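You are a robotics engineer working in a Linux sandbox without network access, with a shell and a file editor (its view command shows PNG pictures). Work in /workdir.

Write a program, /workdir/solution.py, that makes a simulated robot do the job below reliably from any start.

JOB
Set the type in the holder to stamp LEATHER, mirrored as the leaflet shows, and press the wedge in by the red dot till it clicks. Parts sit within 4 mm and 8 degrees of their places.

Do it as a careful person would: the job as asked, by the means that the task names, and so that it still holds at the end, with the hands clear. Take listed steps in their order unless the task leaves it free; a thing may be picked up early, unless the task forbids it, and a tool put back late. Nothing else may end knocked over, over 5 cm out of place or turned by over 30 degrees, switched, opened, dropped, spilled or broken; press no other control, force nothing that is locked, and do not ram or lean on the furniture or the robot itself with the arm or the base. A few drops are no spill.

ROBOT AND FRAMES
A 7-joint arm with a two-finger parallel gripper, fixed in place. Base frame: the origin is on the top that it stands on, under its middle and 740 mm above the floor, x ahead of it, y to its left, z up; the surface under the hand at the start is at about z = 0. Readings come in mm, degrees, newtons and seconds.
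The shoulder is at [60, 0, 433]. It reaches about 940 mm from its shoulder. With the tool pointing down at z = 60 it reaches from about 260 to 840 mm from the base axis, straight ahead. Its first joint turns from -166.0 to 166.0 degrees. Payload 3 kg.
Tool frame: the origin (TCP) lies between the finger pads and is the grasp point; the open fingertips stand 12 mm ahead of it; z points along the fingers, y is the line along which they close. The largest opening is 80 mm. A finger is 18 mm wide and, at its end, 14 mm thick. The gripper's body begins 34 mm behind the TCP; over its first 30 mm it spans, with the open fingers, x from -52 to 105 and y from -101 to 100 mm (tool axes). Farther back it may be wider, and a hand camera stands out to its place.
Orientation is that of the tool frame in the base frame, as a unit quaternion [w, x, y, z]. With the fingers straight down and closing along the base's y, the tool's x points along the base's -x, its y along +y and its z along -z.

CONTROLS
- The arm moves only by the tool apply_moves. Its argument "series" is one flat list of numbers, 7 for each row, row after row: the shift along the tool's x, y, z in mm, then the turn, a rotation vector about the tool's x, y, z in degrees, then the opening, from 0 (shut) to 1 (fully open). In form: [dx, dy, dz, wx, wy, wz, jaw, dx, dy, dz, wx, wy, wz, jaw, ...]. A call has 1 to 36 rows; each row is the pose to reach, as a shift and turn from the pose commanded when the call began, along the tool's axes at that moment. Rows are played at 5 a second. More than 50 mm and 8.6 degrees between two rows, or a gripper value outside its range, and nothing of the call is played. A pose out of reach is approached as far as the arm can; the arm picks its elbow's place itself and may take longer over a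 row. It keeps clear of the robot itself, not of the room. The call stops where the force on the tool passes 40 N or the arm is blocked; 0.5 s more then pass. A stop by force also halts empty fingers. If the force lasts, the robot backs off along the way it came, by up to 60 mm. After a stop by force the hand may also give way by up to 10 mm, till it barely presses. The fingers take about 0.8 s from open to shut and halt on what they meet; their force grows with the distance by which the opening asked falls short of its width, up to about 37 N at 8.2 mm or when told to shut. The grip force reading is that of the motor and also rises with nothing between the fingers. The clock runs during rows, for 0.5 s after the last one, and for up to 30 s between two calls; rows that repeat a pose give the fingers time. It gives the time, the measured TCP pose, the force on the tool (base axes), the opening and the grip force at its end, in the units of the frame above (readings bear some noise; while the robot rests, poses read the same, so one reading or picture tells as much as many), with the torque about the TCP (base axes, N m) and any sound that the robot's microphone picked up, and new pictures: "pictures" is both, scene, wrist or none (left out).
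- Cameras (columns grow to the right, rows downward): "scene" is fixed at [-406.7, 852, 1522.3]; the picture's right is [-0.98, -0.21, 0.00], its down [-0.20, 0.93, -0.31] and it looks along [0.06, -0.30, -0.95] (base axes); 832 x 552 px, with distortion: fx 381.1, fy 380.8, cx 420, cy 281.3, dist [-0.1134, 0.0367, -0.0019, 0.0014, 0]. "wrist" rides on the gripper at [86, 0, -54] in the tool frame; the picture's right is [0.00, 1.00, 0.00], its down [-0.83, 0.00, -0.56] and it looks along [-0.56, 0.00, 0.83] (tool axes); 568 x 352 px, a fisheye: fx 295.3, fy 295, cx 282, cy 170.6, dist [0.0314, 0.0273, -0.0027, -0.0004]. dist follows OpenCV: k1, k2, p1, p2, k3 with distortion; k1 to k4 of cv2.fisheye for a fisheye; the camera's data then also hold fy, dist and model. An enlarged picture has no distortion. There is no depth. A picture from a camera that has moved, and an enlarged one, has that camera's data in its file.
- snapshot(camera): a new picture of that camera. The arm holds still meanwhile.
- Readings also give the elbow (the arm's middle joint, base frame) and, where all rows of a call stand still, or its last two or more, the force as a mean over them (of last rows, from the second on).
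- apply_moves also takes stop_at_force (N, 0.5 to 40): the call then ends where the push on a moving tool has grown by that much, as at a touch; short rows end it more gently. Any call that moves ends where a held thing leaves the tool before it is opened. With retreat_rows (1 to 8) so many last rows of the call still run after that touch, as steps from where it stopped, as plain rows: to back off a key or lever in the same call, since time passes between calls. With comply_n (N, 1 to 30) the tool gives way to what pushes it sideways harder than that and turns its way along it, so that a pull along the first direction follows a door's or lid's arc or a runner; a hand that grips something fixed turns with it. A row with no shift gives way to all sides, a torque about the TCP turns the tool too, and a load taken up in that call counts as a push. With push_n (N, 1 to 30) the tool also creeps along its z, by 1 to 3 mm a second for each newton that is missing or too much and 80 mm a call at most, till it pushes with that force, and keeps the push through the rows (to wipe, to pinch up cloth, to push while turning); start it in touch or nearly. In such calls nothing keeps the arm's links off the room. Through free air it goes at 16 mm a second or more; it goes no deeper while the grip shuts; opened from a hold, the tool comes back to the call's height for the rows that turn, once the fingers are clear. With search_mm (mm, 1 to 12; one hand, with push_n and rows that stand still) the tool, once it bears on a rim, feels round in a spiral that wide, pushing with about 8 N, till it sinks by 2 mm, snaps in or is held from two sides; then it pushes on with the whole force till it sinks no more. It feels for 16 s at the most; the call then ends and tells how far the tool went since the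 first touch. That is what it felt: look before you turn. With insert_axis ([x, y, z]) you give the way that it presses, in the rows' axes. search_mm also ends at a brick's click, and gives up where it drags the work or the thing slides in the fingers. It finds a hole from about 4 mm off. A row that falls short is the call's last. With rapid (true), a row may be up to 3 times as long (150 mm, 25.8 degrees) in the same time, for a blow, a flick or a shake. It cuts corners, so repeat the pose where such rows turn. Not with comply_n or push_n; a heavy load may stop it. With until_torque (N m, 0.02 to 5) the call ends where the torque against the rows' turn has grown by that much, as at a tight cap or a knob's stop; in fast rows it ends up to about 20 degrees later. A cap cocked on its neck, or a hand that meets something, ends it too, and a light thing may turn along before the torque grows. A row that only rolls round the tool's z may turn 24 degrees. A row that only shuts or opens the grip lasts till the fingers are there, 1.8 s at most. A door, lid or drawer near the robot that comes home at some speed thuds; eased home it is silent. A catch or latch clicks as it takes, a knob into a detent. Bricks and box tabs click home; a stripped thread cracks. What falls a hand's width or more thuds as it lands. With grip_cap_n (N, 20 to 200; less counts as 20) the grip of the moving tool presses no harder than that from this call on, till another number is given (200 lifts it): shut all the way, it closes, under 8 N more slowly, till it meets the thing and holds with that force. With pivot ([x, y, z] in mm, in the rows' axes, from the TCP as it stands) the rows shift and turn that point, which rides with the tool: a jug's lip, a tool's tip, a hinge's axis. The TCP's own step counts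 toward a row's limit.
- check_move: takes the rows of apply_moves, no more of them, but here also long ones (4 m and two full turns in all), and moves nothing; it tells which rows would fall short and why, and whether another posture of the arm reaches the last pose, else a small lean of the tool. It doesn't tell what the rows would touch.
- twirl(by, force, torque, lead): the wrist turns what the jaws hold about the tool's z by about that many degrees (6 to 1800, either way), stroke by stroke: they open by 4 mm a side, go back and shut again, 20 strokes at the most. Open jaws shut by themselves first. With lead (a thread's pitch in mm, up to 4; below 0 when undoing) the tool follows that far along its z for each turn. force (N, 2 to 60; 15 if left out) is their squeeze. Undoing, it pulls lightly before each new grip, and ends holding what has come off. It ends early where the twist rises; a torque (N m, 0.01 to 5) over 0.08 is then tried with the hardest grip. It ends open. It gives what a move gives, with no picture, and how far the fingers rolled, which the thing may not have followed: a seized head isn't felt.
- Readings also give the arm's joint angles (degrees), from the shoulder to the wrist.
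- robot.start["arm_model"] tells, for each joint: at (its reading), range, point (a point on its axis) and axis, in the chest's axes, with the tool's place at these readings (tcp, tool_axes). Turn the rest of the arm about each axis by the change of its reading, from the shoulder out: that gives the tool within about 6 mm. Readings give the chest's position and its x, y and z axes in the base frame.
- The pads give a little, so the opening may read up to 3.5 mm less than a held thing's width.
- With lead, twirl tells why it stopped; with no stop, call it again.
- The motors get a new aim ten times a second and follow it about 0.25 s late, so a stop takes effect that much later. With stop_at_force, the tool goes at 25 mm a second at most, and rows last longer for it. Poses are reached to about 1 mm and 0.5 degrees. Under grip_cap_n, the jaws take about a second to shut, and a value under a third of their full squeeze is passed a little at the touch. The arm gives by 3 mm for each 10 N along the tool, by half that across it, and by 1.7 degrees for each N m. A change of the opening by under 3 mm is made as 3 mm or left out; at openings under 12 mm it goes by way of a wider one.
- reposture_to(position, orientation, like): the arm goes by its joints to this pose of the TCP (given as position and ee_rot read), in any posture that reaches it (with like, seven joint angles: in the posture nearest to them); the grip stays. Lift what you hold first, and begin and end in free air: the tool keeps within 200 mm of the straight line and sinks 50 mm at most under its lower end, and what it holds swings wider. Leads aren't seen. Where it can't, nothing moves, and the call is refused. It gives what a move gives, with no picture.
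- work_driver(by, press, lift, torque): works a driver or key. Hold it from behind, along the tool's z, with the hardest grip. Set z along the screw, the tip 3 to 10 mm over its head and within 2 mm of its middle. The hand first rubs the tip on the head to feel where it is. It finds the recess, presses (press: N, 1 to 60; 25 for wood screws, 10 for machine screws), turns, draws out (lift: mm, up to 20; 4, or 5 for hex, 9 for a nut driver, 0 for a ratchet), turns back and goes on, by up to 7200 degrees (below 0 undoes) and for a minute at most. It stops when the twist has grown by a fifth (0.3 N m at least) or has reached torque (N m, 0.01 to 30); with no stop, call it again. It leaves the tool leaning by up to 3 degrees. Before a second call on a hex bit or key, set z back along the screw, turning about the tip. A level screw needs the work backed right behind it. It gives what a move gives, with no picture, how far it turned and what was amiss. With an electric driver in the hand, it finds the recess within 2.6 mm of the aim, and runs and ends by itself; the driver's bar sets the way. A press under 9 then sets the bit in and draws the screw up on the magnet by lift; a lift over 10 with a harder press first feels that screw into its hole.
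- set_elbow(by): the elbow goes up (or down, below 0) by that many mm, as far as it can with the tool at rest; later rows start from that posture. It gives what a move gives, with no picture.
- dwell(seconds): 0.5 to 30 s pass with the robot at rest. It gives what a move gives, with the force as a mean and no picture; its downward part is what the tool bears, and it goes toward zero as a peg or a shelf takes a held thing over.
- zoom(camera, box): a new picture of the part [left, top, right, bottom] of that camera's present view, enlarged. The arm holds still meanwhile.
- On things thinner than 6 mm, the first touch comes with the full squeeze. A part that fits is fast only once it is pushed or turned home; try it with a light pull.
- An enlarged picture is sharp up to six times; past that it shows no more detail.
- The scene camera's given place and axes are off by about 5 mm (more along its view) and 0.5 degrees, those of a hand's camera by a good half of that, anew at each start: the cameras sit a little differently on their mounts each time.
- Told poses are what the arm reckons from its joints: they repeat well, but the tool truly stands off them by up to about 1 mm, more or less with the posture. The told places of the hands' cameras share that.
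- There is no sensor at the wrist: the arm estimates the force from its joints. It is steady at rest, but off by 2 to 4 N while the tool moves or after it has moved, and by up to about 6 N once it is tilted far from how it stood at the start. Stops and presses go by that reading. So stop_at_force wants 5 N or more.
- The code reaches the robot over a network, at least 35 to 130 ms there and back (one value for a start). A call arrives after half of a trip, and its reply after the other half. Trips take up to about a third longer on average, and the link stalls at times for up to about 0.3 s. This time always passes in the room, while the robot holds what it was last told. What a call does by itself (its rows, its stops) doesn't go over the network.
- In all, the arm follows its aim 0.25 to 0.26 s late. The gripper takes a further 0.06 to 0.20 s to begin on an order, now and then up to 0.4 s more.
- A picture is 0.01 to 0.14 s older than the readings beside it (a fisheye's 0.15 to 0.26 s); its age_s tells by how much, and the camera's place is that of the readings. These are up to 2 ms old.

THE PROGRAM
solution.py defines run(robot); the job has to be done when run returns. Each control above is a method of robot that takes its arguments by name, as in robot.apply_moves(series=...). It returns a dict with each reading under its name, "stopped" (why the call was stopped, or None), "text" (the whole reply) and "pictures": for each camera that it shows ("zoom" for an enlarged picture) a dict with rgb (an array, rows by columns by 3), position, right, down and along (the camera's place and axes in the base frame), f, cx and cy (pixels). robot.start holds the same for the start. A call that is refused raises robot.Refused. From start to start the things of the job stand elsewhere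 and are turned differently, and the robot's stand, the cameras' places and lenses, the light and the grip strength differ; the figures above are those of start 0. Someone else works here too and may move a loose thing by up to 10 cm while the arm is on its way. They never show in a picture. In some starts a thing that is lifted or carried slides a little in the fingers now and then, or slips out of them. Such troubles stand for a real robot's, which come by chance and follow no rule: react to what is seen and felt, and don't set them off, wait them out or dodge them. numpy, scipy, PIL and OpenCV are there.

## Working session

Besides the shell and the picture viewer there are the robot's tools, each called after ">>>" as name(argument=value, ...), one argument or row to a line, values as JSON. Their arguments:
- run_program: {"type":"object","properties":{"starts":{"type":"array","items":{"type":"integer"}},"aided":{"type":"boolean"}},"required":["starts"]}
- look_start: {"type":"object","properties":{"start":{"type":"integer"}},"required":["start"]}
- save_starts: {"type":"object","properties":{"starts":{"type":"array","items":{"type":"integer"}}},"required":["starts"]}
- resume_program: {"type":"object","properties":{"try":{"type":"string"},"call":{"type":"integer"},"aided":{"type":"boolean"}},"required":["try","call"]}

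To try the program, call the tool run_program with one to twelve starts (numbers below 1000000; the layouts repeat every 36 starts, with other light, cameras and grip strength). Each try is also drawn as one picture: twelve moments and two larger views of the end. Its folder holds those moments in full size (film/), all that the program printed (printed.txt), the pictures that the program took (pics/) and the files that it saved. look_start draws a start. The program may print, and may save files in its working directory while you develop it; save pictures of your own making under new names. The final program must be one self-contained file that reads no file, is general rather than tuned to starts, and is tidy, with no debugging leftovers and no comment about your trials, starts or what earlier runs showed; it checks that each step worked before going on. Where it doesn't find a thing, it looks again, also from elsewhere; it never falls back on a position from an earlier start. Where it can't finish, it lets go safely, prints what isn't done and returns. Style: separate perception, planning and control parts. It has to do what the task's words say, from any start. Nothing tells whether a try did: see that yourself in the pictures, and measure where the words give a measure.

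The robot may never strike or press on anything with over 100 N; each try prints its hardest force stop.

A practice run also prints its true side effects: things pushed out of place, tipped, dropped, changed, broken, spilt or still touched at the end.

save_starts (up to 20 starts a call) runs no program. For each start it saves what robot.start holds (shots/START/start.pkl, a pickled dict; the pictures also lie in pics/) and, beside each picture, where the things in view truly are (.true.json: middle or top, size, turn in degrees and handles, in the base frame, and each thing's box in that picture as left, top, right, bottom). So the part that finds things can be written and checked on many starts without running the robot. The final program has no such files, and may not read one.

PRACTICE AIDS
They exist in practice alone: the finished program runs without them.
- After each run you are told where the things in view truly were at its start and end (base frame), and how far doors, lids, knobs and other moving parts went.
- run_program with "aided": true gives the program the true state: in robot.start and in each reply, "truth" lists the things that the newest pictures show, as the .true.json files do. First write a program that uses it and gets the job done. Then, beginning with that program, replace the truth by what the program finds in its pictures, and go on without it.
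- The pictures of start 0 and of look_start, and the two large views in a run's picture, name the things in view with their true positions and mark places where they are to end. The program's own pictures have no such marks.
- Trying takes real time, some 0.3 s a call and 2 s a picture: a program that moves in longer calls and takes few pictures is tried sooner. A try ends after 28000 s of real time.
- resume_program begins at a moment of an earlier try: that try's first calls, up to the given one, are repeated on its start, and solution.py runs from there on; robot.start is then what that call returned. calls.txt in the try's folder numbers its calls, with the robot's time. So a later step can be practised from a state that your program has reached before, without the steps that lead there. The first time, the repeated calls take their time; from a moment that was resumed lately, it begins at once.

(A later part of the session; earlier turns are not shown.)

>>> run_program(
  starts=[171,172,173,174,175,176,177,178,179,180,181,182],
)

```text
start 171: the program ran to its end; ended at 509 s after 315 calls; force stops 0; side effects: none; picture: runs/044_start171/film.png
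truly, at the start (base frame, mm): letter l type middle [147.0, 297.0, 12.0], turned -63.0 degrees; letter e type middle [96.0, 305.0, 12.0], turned -143.0 degrees; letter a type middle [84.0, 718.0, 12.0], turned -45.0 degrees; letter t type middle [237.0, 386.0, 12.0], turned -2.0 degrees; letter h type middle [257.0, 673.0, 12.0], turned 26.0 degrees; letter e type middle [198.0, 670.0, 12.0], turned 20.0 degrees; letter r type middle [243.0, 199.0, 12.0], turned -61.0 degrees; locking wedge middle [49.0, 664.0, 8.0], turned -65.0 degrees; stamp leaflet middle [-147.0, 521.0, 133.0], turned 87.0 degrees; letter f type middle [175.0, 225.0, 12.0], turned 87.0 degrees; letter p type middle [105.0, 655.0, 12.0], turned 95.0 degrees
truly, at the end (base frame, mm): letter l type middle [154.0, 528.0, 36.0], turned 90.0 degrees; letter e type middle [155.0, 455.0, 36.0], turned 90.0 degrees; letter a type middle [155.0, 500.0, 36.0], turned 90.0 degrees; letter t type middle [155.0, 485.0, 36.0], turned 90.0 degrees; letter h type middle [155.0, 470.0, 36.0], turned 90.0 degrees; letter e type middle [155.0, 515.0, 36.0], turned 90.0 degrees; letter r type middle [155.0, 441.0, 36.0], turned 90.0 degrees; locking wedge middle [155.0, 424.0, 35.0], turned 90.0 degrees; letter p type middle [105.0, 655.0, 12.0], turned 95.0 degrees; stamp leaflet middle [-147.0, 521.0, 133.0], turned 87.0 degrees; letter f type middle [175.0, 225.0, 12.0], turned 87.0 degrees; letter k type middle [175.0, 725.0, 12.0], turned 84.0 degrees
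Done: the line is set for LEATHER, mirrored, and the wedge has clicked.

start 172: the program ran to its end; ended at 490 s after 321 calls; force stops 0; side effects: none; picture: runs/044_start172/film.png
truly, at the start (base frame, mm): letter l type middle [271.0, -157.0, 12.0], turned -135.0 degrees; letter e type middle [253.0, -117.0, 12.0], turned 114.0 degrees; letter a type middle [669.0, -35.0, 12.0], turned -38.0 degrees; letter t type middle [300.0, -231.0, 12.0], turned -65.0 degrees; letter h type middle [768.0, -337.0, 12.0], turned -52.0 degrees; letter e type middle [664.0, -314.0, 12.0], turned 99.0 degrees; letter r type middle [128.0, -232.0, 12.0], turned -7.0 degrees; locking wedge middle [819.0, -75.0, 8.0], turned -32.0 degrees; stamp leaflet middle [556.0, 138.0, 133.0], turned 1.0 degrees
truly, at the end (base frame, mm): letter l type middle [528.0, -155.0, 36.0], turned 0.0 degrees; letter e type middle [455.0, -155.0, 36.0], turned 0.0 degrees; letter a type middle [500.0, -155.0, 36.0], turned 0.0 degrees; letter t type middle [485.0, -155.0, 36.0], turned 0.0 degrees; letter h type middle [470.0, -155.0, 36.0], turned 0.0 degrees; letter e type middle [515.0, -155.0, 36.0], turned 0.0 degrees; letter r type middle [440.0, -155.0, 36.0], turned 0.0 degrees; locking wedge middle [424.0, -155.0, 35.0], turned 0.0 degrees; letter p type middle [655.0, -105.0, 12.0], turned 5.0 degrees; stamp leaflet middle [556.0, 138.0, 133.0], turned 1.0 degrees; letter k type middle [725.0, -175.0, 12.0], turned -6.0 degrees; letter f type middle [225.0, -175.0, 12.0], turned -3.0 degrees
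Trying again: the L was not gripped as planned.
Done: the line is set for LEATHER, mirrored, and the wedge has clicked.

start 173: the program ran to its end; ended at 389 s after 286 calls; force stops 0; side effects: none; picture: runs/044_start173/film.png
truly, at the start (base frame, mm): letter l type middle [334.0, 72.0, 12.0], turned -66.0 degrees; letter e type middle [447.0, 25.0, 12.0], turned 41.0 degrees; letter a type middle [517.0, -320.0, 12.0], turned 109.0 degrees; letter t type middle [375.0, -215.0, 12.0], turned 110.0 degrees; letter h type middle [538.0, -469.0, 12.0], turned -6.0 degrees; letter e type middle [475.0, -233.0, 12.0], turned -65.0 degrees; letter r type middle [272.0, 68.0, 12.0], turned 144.0 degrees; locking wedge middle [718.0, -411.0, 8.0], turned -108.0 degrees; stamp leaflet middle [792.0, -1.0, 133.0], turned -43.0 degrees; letter p type middle [672.0, -255.0, 12.0], turned -40.0 degrees; letter f type middle [318.0, 0.0, 12.0], turned -48.0 degrees; letter k type middle [672.0, -354.0, 12.0], turned -51.0 degrees
truly, at the end (base frame, mm): letter l type middle [547.0, -200.0, 36.0], turned -45.0 degrees; letter e type middle [495.0, -149.0, 36.0], turned -45.0 degrees; letter a type middle [527.0, -180.0, 36.0], turned -45.0 degrees; letter t type middle [516.0, -170.0, 36.0], turned -45.0 degrees; letter h type middle [506.0, -159.0, 36.0], turned -45.0 degrees; letter e type middle [538.0, -191.0, 36.0], turned -45.0 degrees; letter r type middle [485.0, -138.0, 36.0], turned -45.0 degrees; locking wedge middle [473.0, -126.0, 35.0], turned -46.0 degrees; letter p type middle [672.0, -255.0, 12.0], turned -40.0 degrees; letter f type middle [318.0, 0.0, 12.0], turned -48.0 degrees; letter k type middle [672.0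, -354.0, 12.0], turned -51.0 degrees; stamp leaflet middle [792.0, -1.0, 133.0], turned -43.0 degrees
Trying again: the T was not gripped as planned.
Done: the line is set for LEATHER, mirrored, and the wedge has clicked.

start 174: the program ran to its end; ended at 404 s after 282 calls; force stops 0; side effects: none; picture: runs/044_start174/film.png
truly, at the start (base frame, mm): letter l type middle [308.0, -283.0, 12.0], turned -162.0 degrees; letter e type middle [361.0, -341.0, 12.0], turned 174.0 degrees; letter a type middle [260.0, -633.0, 12.0], turned -8.0 degrees; letter t type middle [183.0, -244.0, 12.0], turned 12.0 degrees; letter h type middle [283.0, -700.0, 12.0], turned 26.0 degrees; letter e type middle [217.0, -626.0, 12.0], turned 43.0 degrees; letter r type middle [226.0, -100.0, 12.0], turned -22.0 degrees; locking wedge middle [175.0, -752.0, 8.0], turned -172.0 degrees; letter p type middle [295.0, -655.0, 12.0], turned -85.0 degrees; stamp leaflet middle [554.0, -481.0, 133.0], turned -91.0 degrees; letter f type middle [225.0, -225.0, 12.0], turned -93.0 degrees; letter k type middle [225.0, -725.0, 12.0], turned -96.0 degrees
truly, at the end (base frame, mm): letter l type middle [245.0, -528.0, 36.0], turned -90.0 degrees; letter e type middle [245.0, -455.0, 36.0], turned -90.0 degrees; letter a type middle [245.0, -500.0, 36.0], turned -90.0 degrees; letter t type middle [245.0, -485.0, 36.0], turned -90.0 degrees; letter h type middle [245.0, -470.0, 36.0], turned 90.0 degrees; letter e type middle [245.0, -515.0, 36.0], turned -90.0 degrees; letter r type middle [245.0, -441.0, 36.0], turned -90.0 degrees; locking wedge middle [245.0, -424.0, 35.0], turned -90.0 degrees; letter p type middle [295.0, -655.0, 12.0], turned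 -85.0 degrees; stamp leaflet middle [554.0, -481.0, 133.0], turned -91.0 degrees; letter f type middle [225.0, -225.0, 12.0], turned -93.0 degrees; letter k type middle [225.0, -725.0, 12.0], turned -96.0 degrees
Done: the line is set for LEATHER, mirrored, and the wedge has clicked.

start 175: the program ran to its end; ended at 506 s after 329 calls; force stops 0; side effects: none; picture: runs/044_start175/film.png
truly, at the start (base frame, mm): letter l type middle [276.0, -3.0, 12.0], turned -147.0 degrees; letter e type middle [517.0, 35.0, 12.0], turned 151.0 degrees; letter a type middle [703.0, 74.0, 12.0], turned -91.0 degrees; letter t type middle [418.0, -196.0, 12.0], turned 68.0 degrees; letter e type middle [676.0, -97.0, 12.0], turned -85.0 degrees; letter r type middle [209.0, -150.0, 12.0], turned 32.0 degrees; stamp leaflet middle [548.0, 208.0, 133.0], turned 2.0 degrees
truly, at the end (base frame, mm): letter l type middle [528.0, -55.0, 36.0], turned 0.0 degrees; letter e type middle [515.0, -55.0, 36.0], turned 0.0 degrees; letter a type middle [500.0, -55.0, 36.0], turned 0.0 degrees; letter t type middle [485.0, -55.0, 36.0], turned 0.0 degrees; letter h type middle [470.0, -55.0, 36.0], turned 180.0 degrees; letter e type middle [455.0, -55.0, 36.0], turned 0.0 degrees; letter r type middle [441.0, -55.0, 36.0], turned 0.0 degrees; locking wedge middle [424.0, -55.0, 35.0], turned 0.0 degrees; letter p type middle [655.0, -5.0, 12.0], turned 5.0 degrees; stamp leaflet middle [548.0, 208.0, 133.0], turned 2.0 degrees; letter f type middle [225.0, -75.0, 12.0], turned -3.0 degrees; letter k type middle [725.0, -75.0, 12.0], turned -6.0 degrees
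Done: the line is set for LEATHER, mirrored, and the wedge has clicked.

start 176: the program ran to its end; ended at 443 s after 292 calls; force stops 0; side effects: none; picture: runs/044_start176/film.png
truly, at the start (base frame, mm): letter l type middle [181.0, 287.0, 12.0], turned 111.0 degrees; letter e type middle [114.0, 303.0, 12.0], turned -87.0 degrees; letter a type middle [126.0, 692.0, 12.0], turned -135.0 degrees; letter t type middle [266.0, 369.0, 12.0], turned -61.0 degrees; letter h type middle [272.0, 793.0, 12.0], turned 17.0 degrees; letter e type middle [303.0, 462.0, 12.0], turned 123.0 degrees; letter r type middle [247.0, 97.0, 12.0], turned -132.0 degrees; locking wedge middle [171.0, 625.0, 8.0], turned -104.0 degrees; stamp leaflet middle [-71.0, 505.0, 133.0], turned 89.0 degrees; letter f type middle [175.0, 225.0, 12.0], turned 87.0 degrees; letter p type middle [105.0, 655.0, 12.0], turned 95.0 degrees
truly, at the end (base frame, mm): letter l type middle [154.0, 528.0, 36.0], turned 90.0 degrees; letter e type middle [154.0, 455.0, 36.0], turned 90.0 degrees; letter a type middle [155.0, 500.0, 36.0], turned 90.0 degrees; letter t type middle [155.0, 485.0, 36.0], turned 90.0 degrees; letter h type middle [155.0, 470.0, 36.0], turned -90.0 degrees; letter e type middle [155.0, 515.0, 36.0], turned 90.0 degrees; letter r type middle [155.0, 441.0, 36.0], turned 90.0 degrees; locking wedge middle [155.0, 424.0, 35.0], turned 90.0 degrees; stamp leaflet middle [-71.0, 505.0, 133.0], turned 89.0 degrees; letter p type middle [105.0, 655.0, 12.0], turned 95.0 degrees; letter k type middle [175.0, 725.0, 12.0], turned 84.0 degrees; letter f type middle [175.0, 225.0, 12.0], turned 87.0 degrees
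Done: the line is set for LEATHER, mirrored, and the wedge has clicked.

start 177: the program ran to its end; ended at 470 s after 304 calls; force stops 0; side effects: none; picture: runs/044_start177/film.png
truly, at the start (base frame, mm): letter l type middle [377.0, 43.0, 12.0], turned -102.0 degrees; letter e type middle [532.0, 46.0, 12.0], turned -21.0 degrees; letter a type middle [697.0, -322.0, 12.0], turned -79.0 degrees; letter t type middle [303.0, -206.0, 12.0], turned -141.0 degrees; letter h type middle [701.0, -454.0, 12.0], turned 95.0 degrees; letter e type middle [636.0, -177.0, 12.0], turned -158.0 degrees; letter r type middle [257.0, 58.0, 12.0], turned -119.0 degrees; locking wedge middle [734.0, -286.0, 8.0], turned 139.0 degrees; letter p type middle [672.0, -254.0, 12.0], turned -40.0 degrees; letter f type middle [318.0, 0.0, 12.0], turned -48.0 degrees; letter k type middle [672.0, -353.0, 12.0], turned -51.0 degrees
truly, at the end (base frame, mm): letter l type middle [547.0, -200.0, 36.0], turned -45.0 degrees; letter e type middle [538.0, -191.0, 36.0], turned -45.0 degrees; letter a type middle [527.0, -180.0, 36.0], turned -45.0 degrees; letter t type middle [516.0, -169.0, 36.0], turned -45.0 degrees; letter h type middle [505.0, -159.0, 36.0], turned 135.0 degrees; letter e type middle [495.0, -148.0, 36.0], turned -45.0 degrees; letter r type middle [485.0, -138.0, 36.0], turned -45.0 degrees; locking wedge middle [473.0, -126.0, 35.0], turned -46.0 degrees; letter p type middle [672.0, -254.0, 12.0], turned -40.0 degrees; stamp leaflet middle [790.0, -59.0, 133.0], turned -58.0 degrees; letter f type middle [318.0, 0.0, 12.0], turned -48.0 degrees; letter k type middle [672.0, -353.0, 12.0], turned -51.0 degrees
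Done: the line is set for LEATHER, mirrored, and the wedge has clicked.

start 178: the program ran to its end; ended at 483 s after 333 calls; force stops 0; side effects: none; picture: runs/044_start178/film.png
truly, at the start (base frame, mm): letter l type middle [195.0, 266.0, 12.0], turned -110.0 degrees; letter e type middle [301.0, 258.0, 12.0], turned -2.0 degrees; letter a type middle [752.0, 307.0, 12.0], turned -130.0 degrees; letter t type middle [353.0, 100.0, 12.0], turned 22.0 degrees; letter h type middle [797.0, 180.0, 12.0], turned 173.0 degrees; letter e type middle [638.0, 149.0, 12.0], turned 12.0 degrees; letter r type middle [231.0, 152.0, 12.0], turned 150.0 degrees; locking wedge middle [808.0, 329.0, 8.0], turned 76.0 degrees; letter k type middle [725.0, 225.0, 12.0], turned -6.0 degrees; letter p type middle [655.0, 295.0, 12.0], turned 5.0 degrees; letter f type middle [225.0, 225.0, 12.0], turned -3.0 degrees
truly, at the end (base frame, mm): letter l type middle [528.0, 245.0, 36.0], turned 0.0 degrees; letter e type middle [515.0, 245.0, 36.0], turned 0.0 degrees; letter a type middle [500.0, 245.0, 36.0], turned 0.0 degrees; letter t type middle [485.0, 245.0, 36.0], turned 0.0 degrees; letter h type middle [470.0, 245.0, 36.0], turned -180.0 degrees; letter e type middle [455.0, 245.0, 36.0], turned 0.0 degrees; letter r type middle [441.0, 245.0, 36.0], turned 0.0 degrees; locking wedge middle [424.0, 245.0, 35.0], turned 0.0 degrees; letter p type middle [655.0, 295.0, 12.0], turned 5.0 degrees; stamp leaflet middle [534.0, 497.0, 133.0], turned -2.0 degrees; letter f type middle [225.0, 225.0, 12.0], turned -3.0 degrees; letter k type middle [725.0, 225.0, 12.0], turned -6.0 degrees
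Trying again: the part slipped out of the fingers.
Done: the line is set for LEATHER, mirrored, and the wedge has clicked.

start 179: the program ran to its end; ended at 493 s after 315 calls; force stops 0; side effects: none; picture: runs/044_start179/film.png
truly, at the start (base frame, mm): letter l type middle [266.0, -10.0, 12.0], turned -42.0 degrees; letter e type middle [353.0, -79.0, 12.0], turned 12.0 degrees; letter a type middle [723.0, -171.0, 12.0], turned -126.0 degrees; letter t type middle [367.0, -238.0, 12.0], turned 122.0 degrees; letter h type middle [580.0, -431.0, 12.0], turned 103.0 degrees; letter e type middle [622.0, -323.0, 12.0], turned -105.0 degrees; letter r type middle [262.0, 157.0, 12.0], turned -158.0 degrees; locking wedge middle [679.0, -430.0, 8.0], turned -133.0 degrees; letter p type middle [672.0, -254.0, 12.0], turned -40.0 degrees; letter k type middle [672.0, -353.0, 12.0], turned -51.0 degrees; letter f type middle [318.0, 0.0, 12.0], turned -48.0 degrees; stamp leaflet middle [732.0, 46.0, 133.0], turned -47.0 degrees
truly, at the end (base frame, mm): letter l type middle [547.0, -200.0, 36.0], turned -45.0 degrees; letter e type middle [495.0, -149.0, 36.0], turned -45.0 degrees; letter a type middle [527.0, -180.0, 36.0], turned -45.0 degrees; letter t type middle [516.0, -170.0, 36.0], turned -45.0 degrees; letter h type middle [505.0, -159.0, 36.0], turned 135.0 degrees; letter e type middle [537.0, -191.0, 36.0], turned -45.0 degrees; letter r type middle [485.0, -138.0, 36.0], turned -45.0 degrees; locking wedge middle [473.0, -126.0, 35.0], turned -45.0 degrees; letter p type middle [672.0, -254.0, 12.0], turned -40.0 degrees; stamp leaflet middle [732.0, 46.0, 133.0], turned -47.0 degrees; letter k type middle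 [672.0, -353.0, 12.0], turned -51.0 degrees; letter f type middle [318.0, 0.0, 12.0], turned -48.0 degrees
Trying again: the part slipped out of the fingers.
Trying again: the A is no longer where it was.
Done: the line is set for LEATHER, mirrored, and the wedge has clicked.

start 180: the program ran to its end; ended at 489 s after 323 calls; force stops 1, the hardest at 40 N; side effects: none; picture: runs/044_start180/film.png
truly, at the start (base frame, mm): letter l type middle [279.0, 298.0, 12.0], turned 44.0 degrees; letter e type middle [190.0, 269.0, 12.0], turned -145.0 degrees; letter a type middle [296.0, -210.0, 12.0], turned -144.0 degrees; letter t type middle [236.0, 170.0, 12.0], turned -124.0 degrees; letter h type middle [225.0, -362.0, 12.0], turned -167.0 degrees; letter e type middle [364.0, -141.0, 12.0], turned 171.0 degrees; letter r type middle [129.0, 343.0, 12.0], turned 13.0 degrees; locking wedge middle [246.0, -265.0, 8.0], turned 30.0 degrees; stamp leaflet middle [481.0, 102.0, 133.0], turned -95.0 degrees; letter p type middle [295.0, -155.0, 12.0], turned -85.0 degrees
truly, at the end (base frame, mm): letter l type middle [245.0, -28.0, 36.0], turned -90.0 degrees; letter e type middle [245.0, 45.0, 36.0], turned -90.0 degrees; letter a type middle [245.0, 0.0, 36.0], turned -90.0 degrees; letter t type middle [245.0, 15.0, 36.0], turned -90.0 degrees; letter h type middle [245.0, 30.0, 36.0], turned -90.0 degrees; letter e type middle [245.0, -15.0, 36.0], turned -90.0 degrees; letter r type middle [245.0, 59.0, 36.0], turned -89.0 degrees; locking wedge middle [245.0, 76.0, 35.0], turned 91.0 degrees; stamp leaflet middle [481.0, 102.0, 133.0], turned -95.0 degrees; letter p type middle [295.0, -155.0, 12.0], turned -85.0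 degrees; letter k type middle [225.0, -225.0, 12.0], turned -96.0 degrees; letter f type middle [225.0, 275.0, 12.0], turned -93.0 degrees
Done: the line is set for LEATHER, mirrored, and the wedge has clicked.

start 181: the program ran to its end; ended at 550 s after 343 calls; force stops 1, the hardest at 40 N; side effects: none; picture: runs/044_start181/film.png
truly, at the start (base frame, mm): letter l type middle [371.0, 31.0, 12.0], turned 150.0 degrees; letter e type middle [391.0, 93.0, 12.0], turned -172.0 degrees; letter a type middle [623.0, -128.0, 12.0], turned 130.0 degrees; letter t type middle [290.0, -22.0, 12.0], turned -12.0 degrees; letter h type middle [697.0, -441.0, 12.0], turned -80.0 degrees; letter e type middle [570.0, -225.0, 12.0], turned -31.0 degrees; letter r type middle [290.0, 119.0, 12.0], turned -13.0 degrees; locking wedge middle [680.0, -236.0, 8.0], turned -73.0 degrees; letter p type middle [601.0, -184.0, 12.0], turned -40.0 degrees; letter k type middle [601.0, -283.0, 12.0], turned -51.0 degrees; stamp leaflet middle [570.0, 136.0, 133.0], turned -46.0 degrees
truly, at the end (base frame, mm): letter l type middle [476.0, -130.0, 36.0], turned -45.0 degrees; letter e type middle [424.0, -78.0, 36.0], turned -45.0 degrees; letter a type middle [456.0, -110.0, 36.0], turned -45.0 degrees; letter t type middle [445.0, -99.0, 36.0], turned -45.0 degrees; letter h type middle [434.0, -88.0, 36.0], turned -45.0 degrees; letter e type middle [467.0, -120.0, 36.0], turned -45.0 degrees; letter r type middle [414.0, -68.0, 36.0], turned -45.0 degrees; locking wedge middle [402.0, -56.0, 35.0], turned -44.0 degrees; letter p type middle [601.0, -184.0, 12.0], turned -40.0 degrees; stamp leaflet middle [570.0, 136.0, 133.0],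 turned -46.0 degrees; letter f type middle [247.0, 71.0, 12.0], turned -48.0 degrees; letter k type middle [601.0, -283.0, 12.0], turned -51.0 degrees
Done: the line is set for LEATHER, mirrored, and the wedge has clicked.

start 182: the program ran to its end; ended at 526 s after 339 calls; force stops 0; side effects: none; picture: runs/044_start182/film.png
truly, at the start (base frame, mm): letter l type middle [138.0, -195.0, 12.0], turned 138.0 degrees; letter e type middle [307.0, -127.0, 12.0], turned -8.0 degrees; letter a type middle [617.0, -225.0, 12.0], turned -92.0 degrees; letter t type middle [339.0, -301.0, 12.0], turned 50.0 degrees; letter h type middle [641.0, -118.0, 12.0], turned 122.0 degrees; letter e type middle [577.0, -196.0, 12.0], turned 29.0 degrees; letter r type middle [166.0, -274.0, 12.0], turned 143.0 degrees; locking wedge middle [667.0, -19.0, 8.0], turned -145.0 degrees; stamp leaflet middle [391.0, 71.0, 133.0], turned 3.0 degrees; letter p type middle [605.0, -155.0, 12.0], turned 5.0 degrees; letter k type middle [675.0, -225.0, 12.0], turned -6.0 degrees
truly, at the end (base frame, mm): letter l type middle [478.0, -205.0, 36.0], turned 0.0 degrees; letter e type middle [405.0, -205.0, 36.0], turned 0.0 degrees; letter a type middle [450.0, -205.0, 36.0], turned 0.0 degrees; letter t type middle [435.0, -205.0, 36.0], turned 0.0 degrees; letter h type middle [420.0, -205.0, 36.0], turned 180.0 degrees; letter e type middle [465.0, -205.0, 36.0], turned 0.0 degrees; letter r type middle [391.0, -205.0, 36.0], turned 0.0 degrees; locking wedge middle [374.0, -205.0, 35.0], turned 0.0 degrees; letter p type middle [605.0, -155.0, 12.0], turned 5.0 degrees; stamp leaflet middle [391.0, 71.0, 133.0], turned 3.0 degrees; letter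 k type middle [675.0, -225.0, 12.0], turned -6.0 degrees; letter f type middle [175.0, -225.0, 12.0], turned -3.0 degrees
Trying again: the E was not gripped as planned.
Done: the line is set for LEATHER, mirrored, and the wedge has clicked.
```

View /workdir/runs/044_start180/film.png

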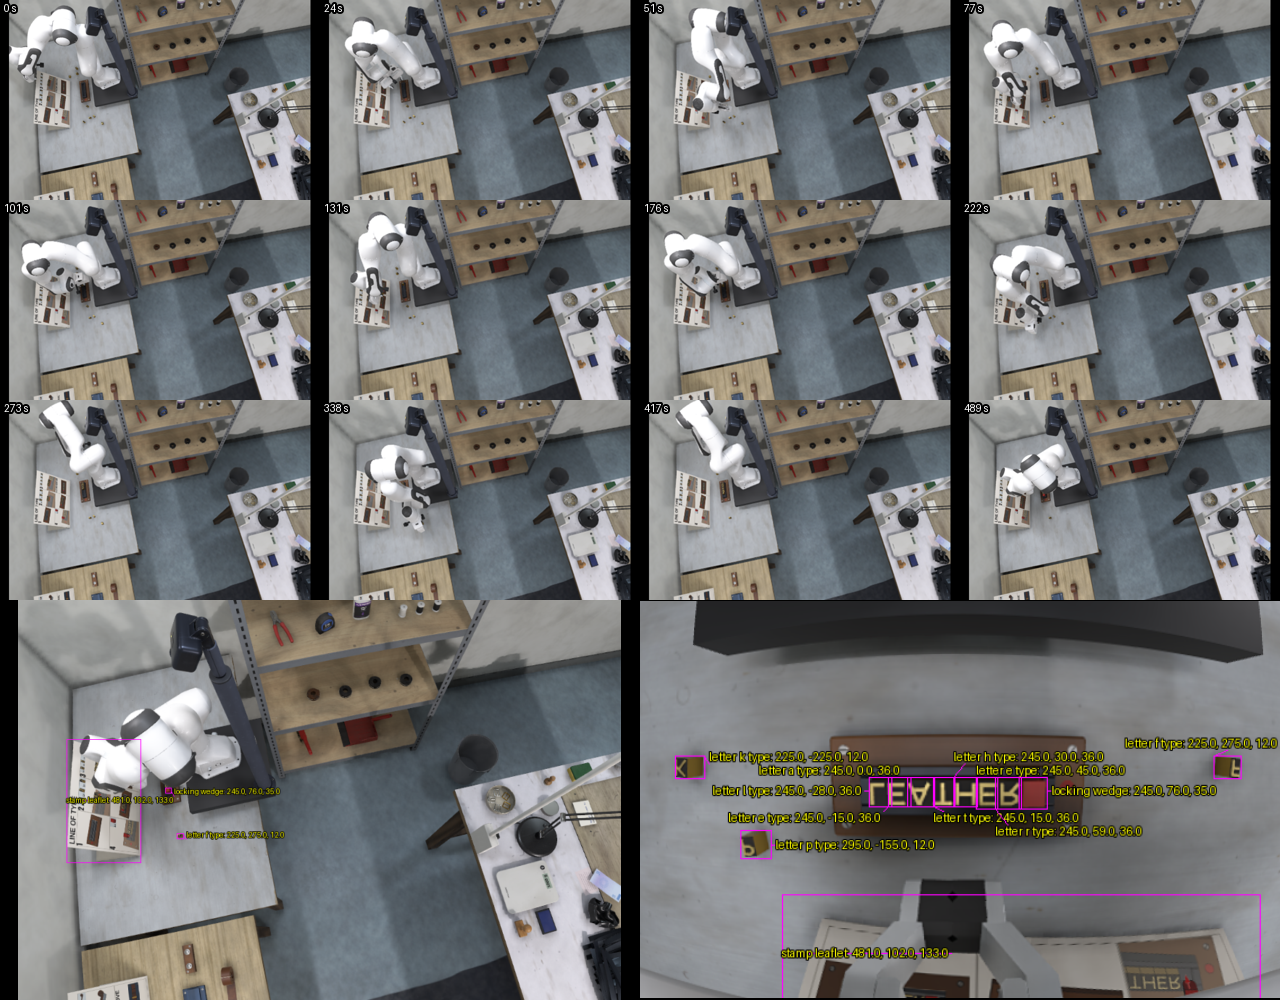

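```bash
cd /workdir && ls runs/044_start180 runs/044_start180/film; ls runs/044_start180/pics | tail -12; cat dev/last.py; cat runs/044_start180/printed.txt; grep -n "40\b.*N\|force" runs/044_start180/calls.txt | tail -8 | cut -c1-220; tail -22 runs/044_start180/calls.txt | cut -c1-200
```

```text
runs/044_start180:
calls.txt
film
film.png
pics
printed.txt
solution.py

runs/044_start180/film:
00_0s.png
01_24s.png
02_51s.png
03_77s.png
04_101s.png
05_131s.png
06_176s.png
07_222s.png
08_273s.png
09_338s.png
10_417s.png
11_489s.png
335_zoom.json
335_zoom.png
340_wrist.json
340_wrist.png
341_zoom.json
341_zoom.png
349_zoom.json
349_zoom.png
357_zoom.json
357_zoom.png
367_zoom.json
367_zoom.png
import sys,glob,cv2,numpy as np
r,n=sys.argv[1],int(sys.argv[2]); skip=int(sys.argv[3]) if len(sys.argv)>3 else 0
fs=sorted(glob.glob(f'/workdir/runs/{r}/pics/*.png'),key=lambda f:int(f.split('/')[-1].split('_')[0]))
fs=fs[len(fs)-n-skip:len(fs)-skip]; S=300; ims=[]
for f in fs:
    im=cv2.imread(f); k=S/max(im.shape[:2]); im=cv2.resize(im,None,fx=k,fy=k,interpolation=cv2.INTER_AREA)
    c=np.zeros((S,S,3),np.uint8); c[:im.shape[0],:im.shape[1]]=im[:S,:S]
    cv2.putText(c,f.split('/')[-1][:-4],(4,16),0,.5,(0,255,255),1); ims.append(c)
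while len(ims)%6: ims.append(ims[0]*0)
cv2.imwrite('/workdir/pics/m.png',np.vstack([np.hstack(ims[i:i+6]) for i in range(0,len(ims),6)]))
Done: the line is set for LEATHER, mirrored, and the wedge has clicked.
296 447.1 s apply_moves
297 448.6 s apply_moves
298 454.0 s reposture_to
299 458.1 s reposture_to
300 459.1 s dwell
301 459.2 s zoom
302 460.1 s apply_moves
303 461.7 s apply_moves
304 464.6 s apply_moves
305 465.7 s apply_moves
306 467.1 s apply_moves
307 468.2 s dwell
308 468.3 s zoom
309 469.7 s apply_moves
310 475.3 s reposture_to
311 477.2 s apply_moves
312 480.7 s apply_moves
313 481.8 s apply_moves
314 484.9 s reposture_to
315 488.0 s reposture_to
316 489.1 s dwell
317 489.2 s zoom
```

```bash
cd /workdir && python3 - <<'EOF'
import glob,cv2,numpy as np
ims=[]
for s in range(171,183):
    fs=sorted(glob.glob(f'runs/044_start{s}/pics/*.png'),key=lambda f:int(f.split('/')[-1].split('_')[0]))
    im=cv2.imread(fs[-1]); k=min(420/im.shape[1],300/im.shape[0]); im=cv2.resize(im,None,fx=k,fy=k,interpolation=cv2.INTER_AREA)
    c=np.zeros((300,420,3),np.uint8); c[:im.shape[0],:im.shape[1]]=im[:300,:420]
    cv2.putText(c,str(s),(4,18),0,.6,(0,255,255),2); ims.append(c)
cv2.imwrite('pics/ends_044.png',np.vstack([np.hstack(ims[i:i+3]) for i in range(0,12,3)]))
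EOF
ls pics | head -50; cat survey.txt | head -20
```

```text
a.txt
all.py
b.txt
ends_044.png
leaflet.png
m.png
m1.png
scenes0.png
scenes1.png
scenes2.png
t12.txt
wrists.png
== 0 [474.0, -186.2, 352.0] [0.0, 0.001, 1.0, 0.001] [24.4, -14.5, -48.4, 142.0, -14.4, 48.7, -13.4] scene [-406.7  852.  1522.3] 381.1 wr 295.3 fisheye (352, 568, 3)
    letter l type [279.0, 298.0, 12.0] [12.0, 18.0, 23.0] 44.0 0 [0.0, 23.0] {}
    letter e type [190.0, 269.0, 12.0] [14.0, 18.0, 23.0] -145.0 0 [0.0, 23.0] {}
    letter a type [296.0, -210.0, 12.0] [16.0, 18.0, 23.0] -144.0 0 [0.0, 23.0] {}
    letter t type [236.0, 170.0, 12.0] [14.0, 18.0, 23.0] -124.0 0 [0.0, 23.0] {}
    letter h type [225.0, -362.0, 12.0] [16.0, 18.0, 23.0] -167.0 0 [0.0, 23.0] {}
    letter e type [364.0, -142.0, 12.0] [14.0, 18.0, 23.0] 171.0 0 [0.0, 23.0] {}
    letter r type [130.0, 343.0, 12.0] [15.0, 18.0, 23.0] 13.0 0 [0.0, 23.0] {}
    locking wedge [246.0, -265.0, 8.0] [16.0, 18.0, 21.0] 30.0 90 [0.0, 16.0] {}
    letter p type [295.0, -155.0, 12.0] [14.0, 18.0, 23.0] -85.0 0 [0.0, 23.0] {}
    stamp leaflet [481.0, 102.0, 133.0] [420.0, 193.0, 265.0] -95.0 0 [0.0, 265.0] {}
    letter k type [225.0, -225.0, 12.0] [16.0, 18.0, 23.0] -96.0 0 [0.0, 23.0] {}
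== 1 [324.7, -360.9, 314.1] [0.0, 0.0, 1.0, 0.0] [-52.2, -6.7, -1.6, 145.7, -0.3, 41.1, -53.6] scene [ 50.5 647.  548.3] 375.2 wr 295.3 fisheye (352, 568, 3)
    letter l type [371.0, 31.0, 12.0] [12.0, 18.0, 23.0] 150.0 0 [0.0, 23.0] {}
    letter e type [391.0, 93.0, 12.0] [14.0, 18.0, 23.0] -172.0 0 [0.0, 23.0] {}
    letter a type [623.0, -127.0, 12.0] [16.0, 18.0, 23.0] 130.0 0 [0.0, 23.0] {}
    letter t type [290.0, -21.0, 12.0] [14.0, 18.0, 23.0] -12.0 0 [0.0, 23.0] {}
    letter h type [697.0, -440.0, 12.0] [16.0, 18.0, 23.0] -80.0 0 [0.0, 23.0] {}
    letter e type [570.0, -225.0, 12.0] [14.0, 18.0, 23.0] -31.0 0 [0.0, 23.0] {}
    letter r type [290.0, 119.0, 12.0] [15.0, 18.0, 23.0] -13.0 0 [0.0, 23.0] {}
```

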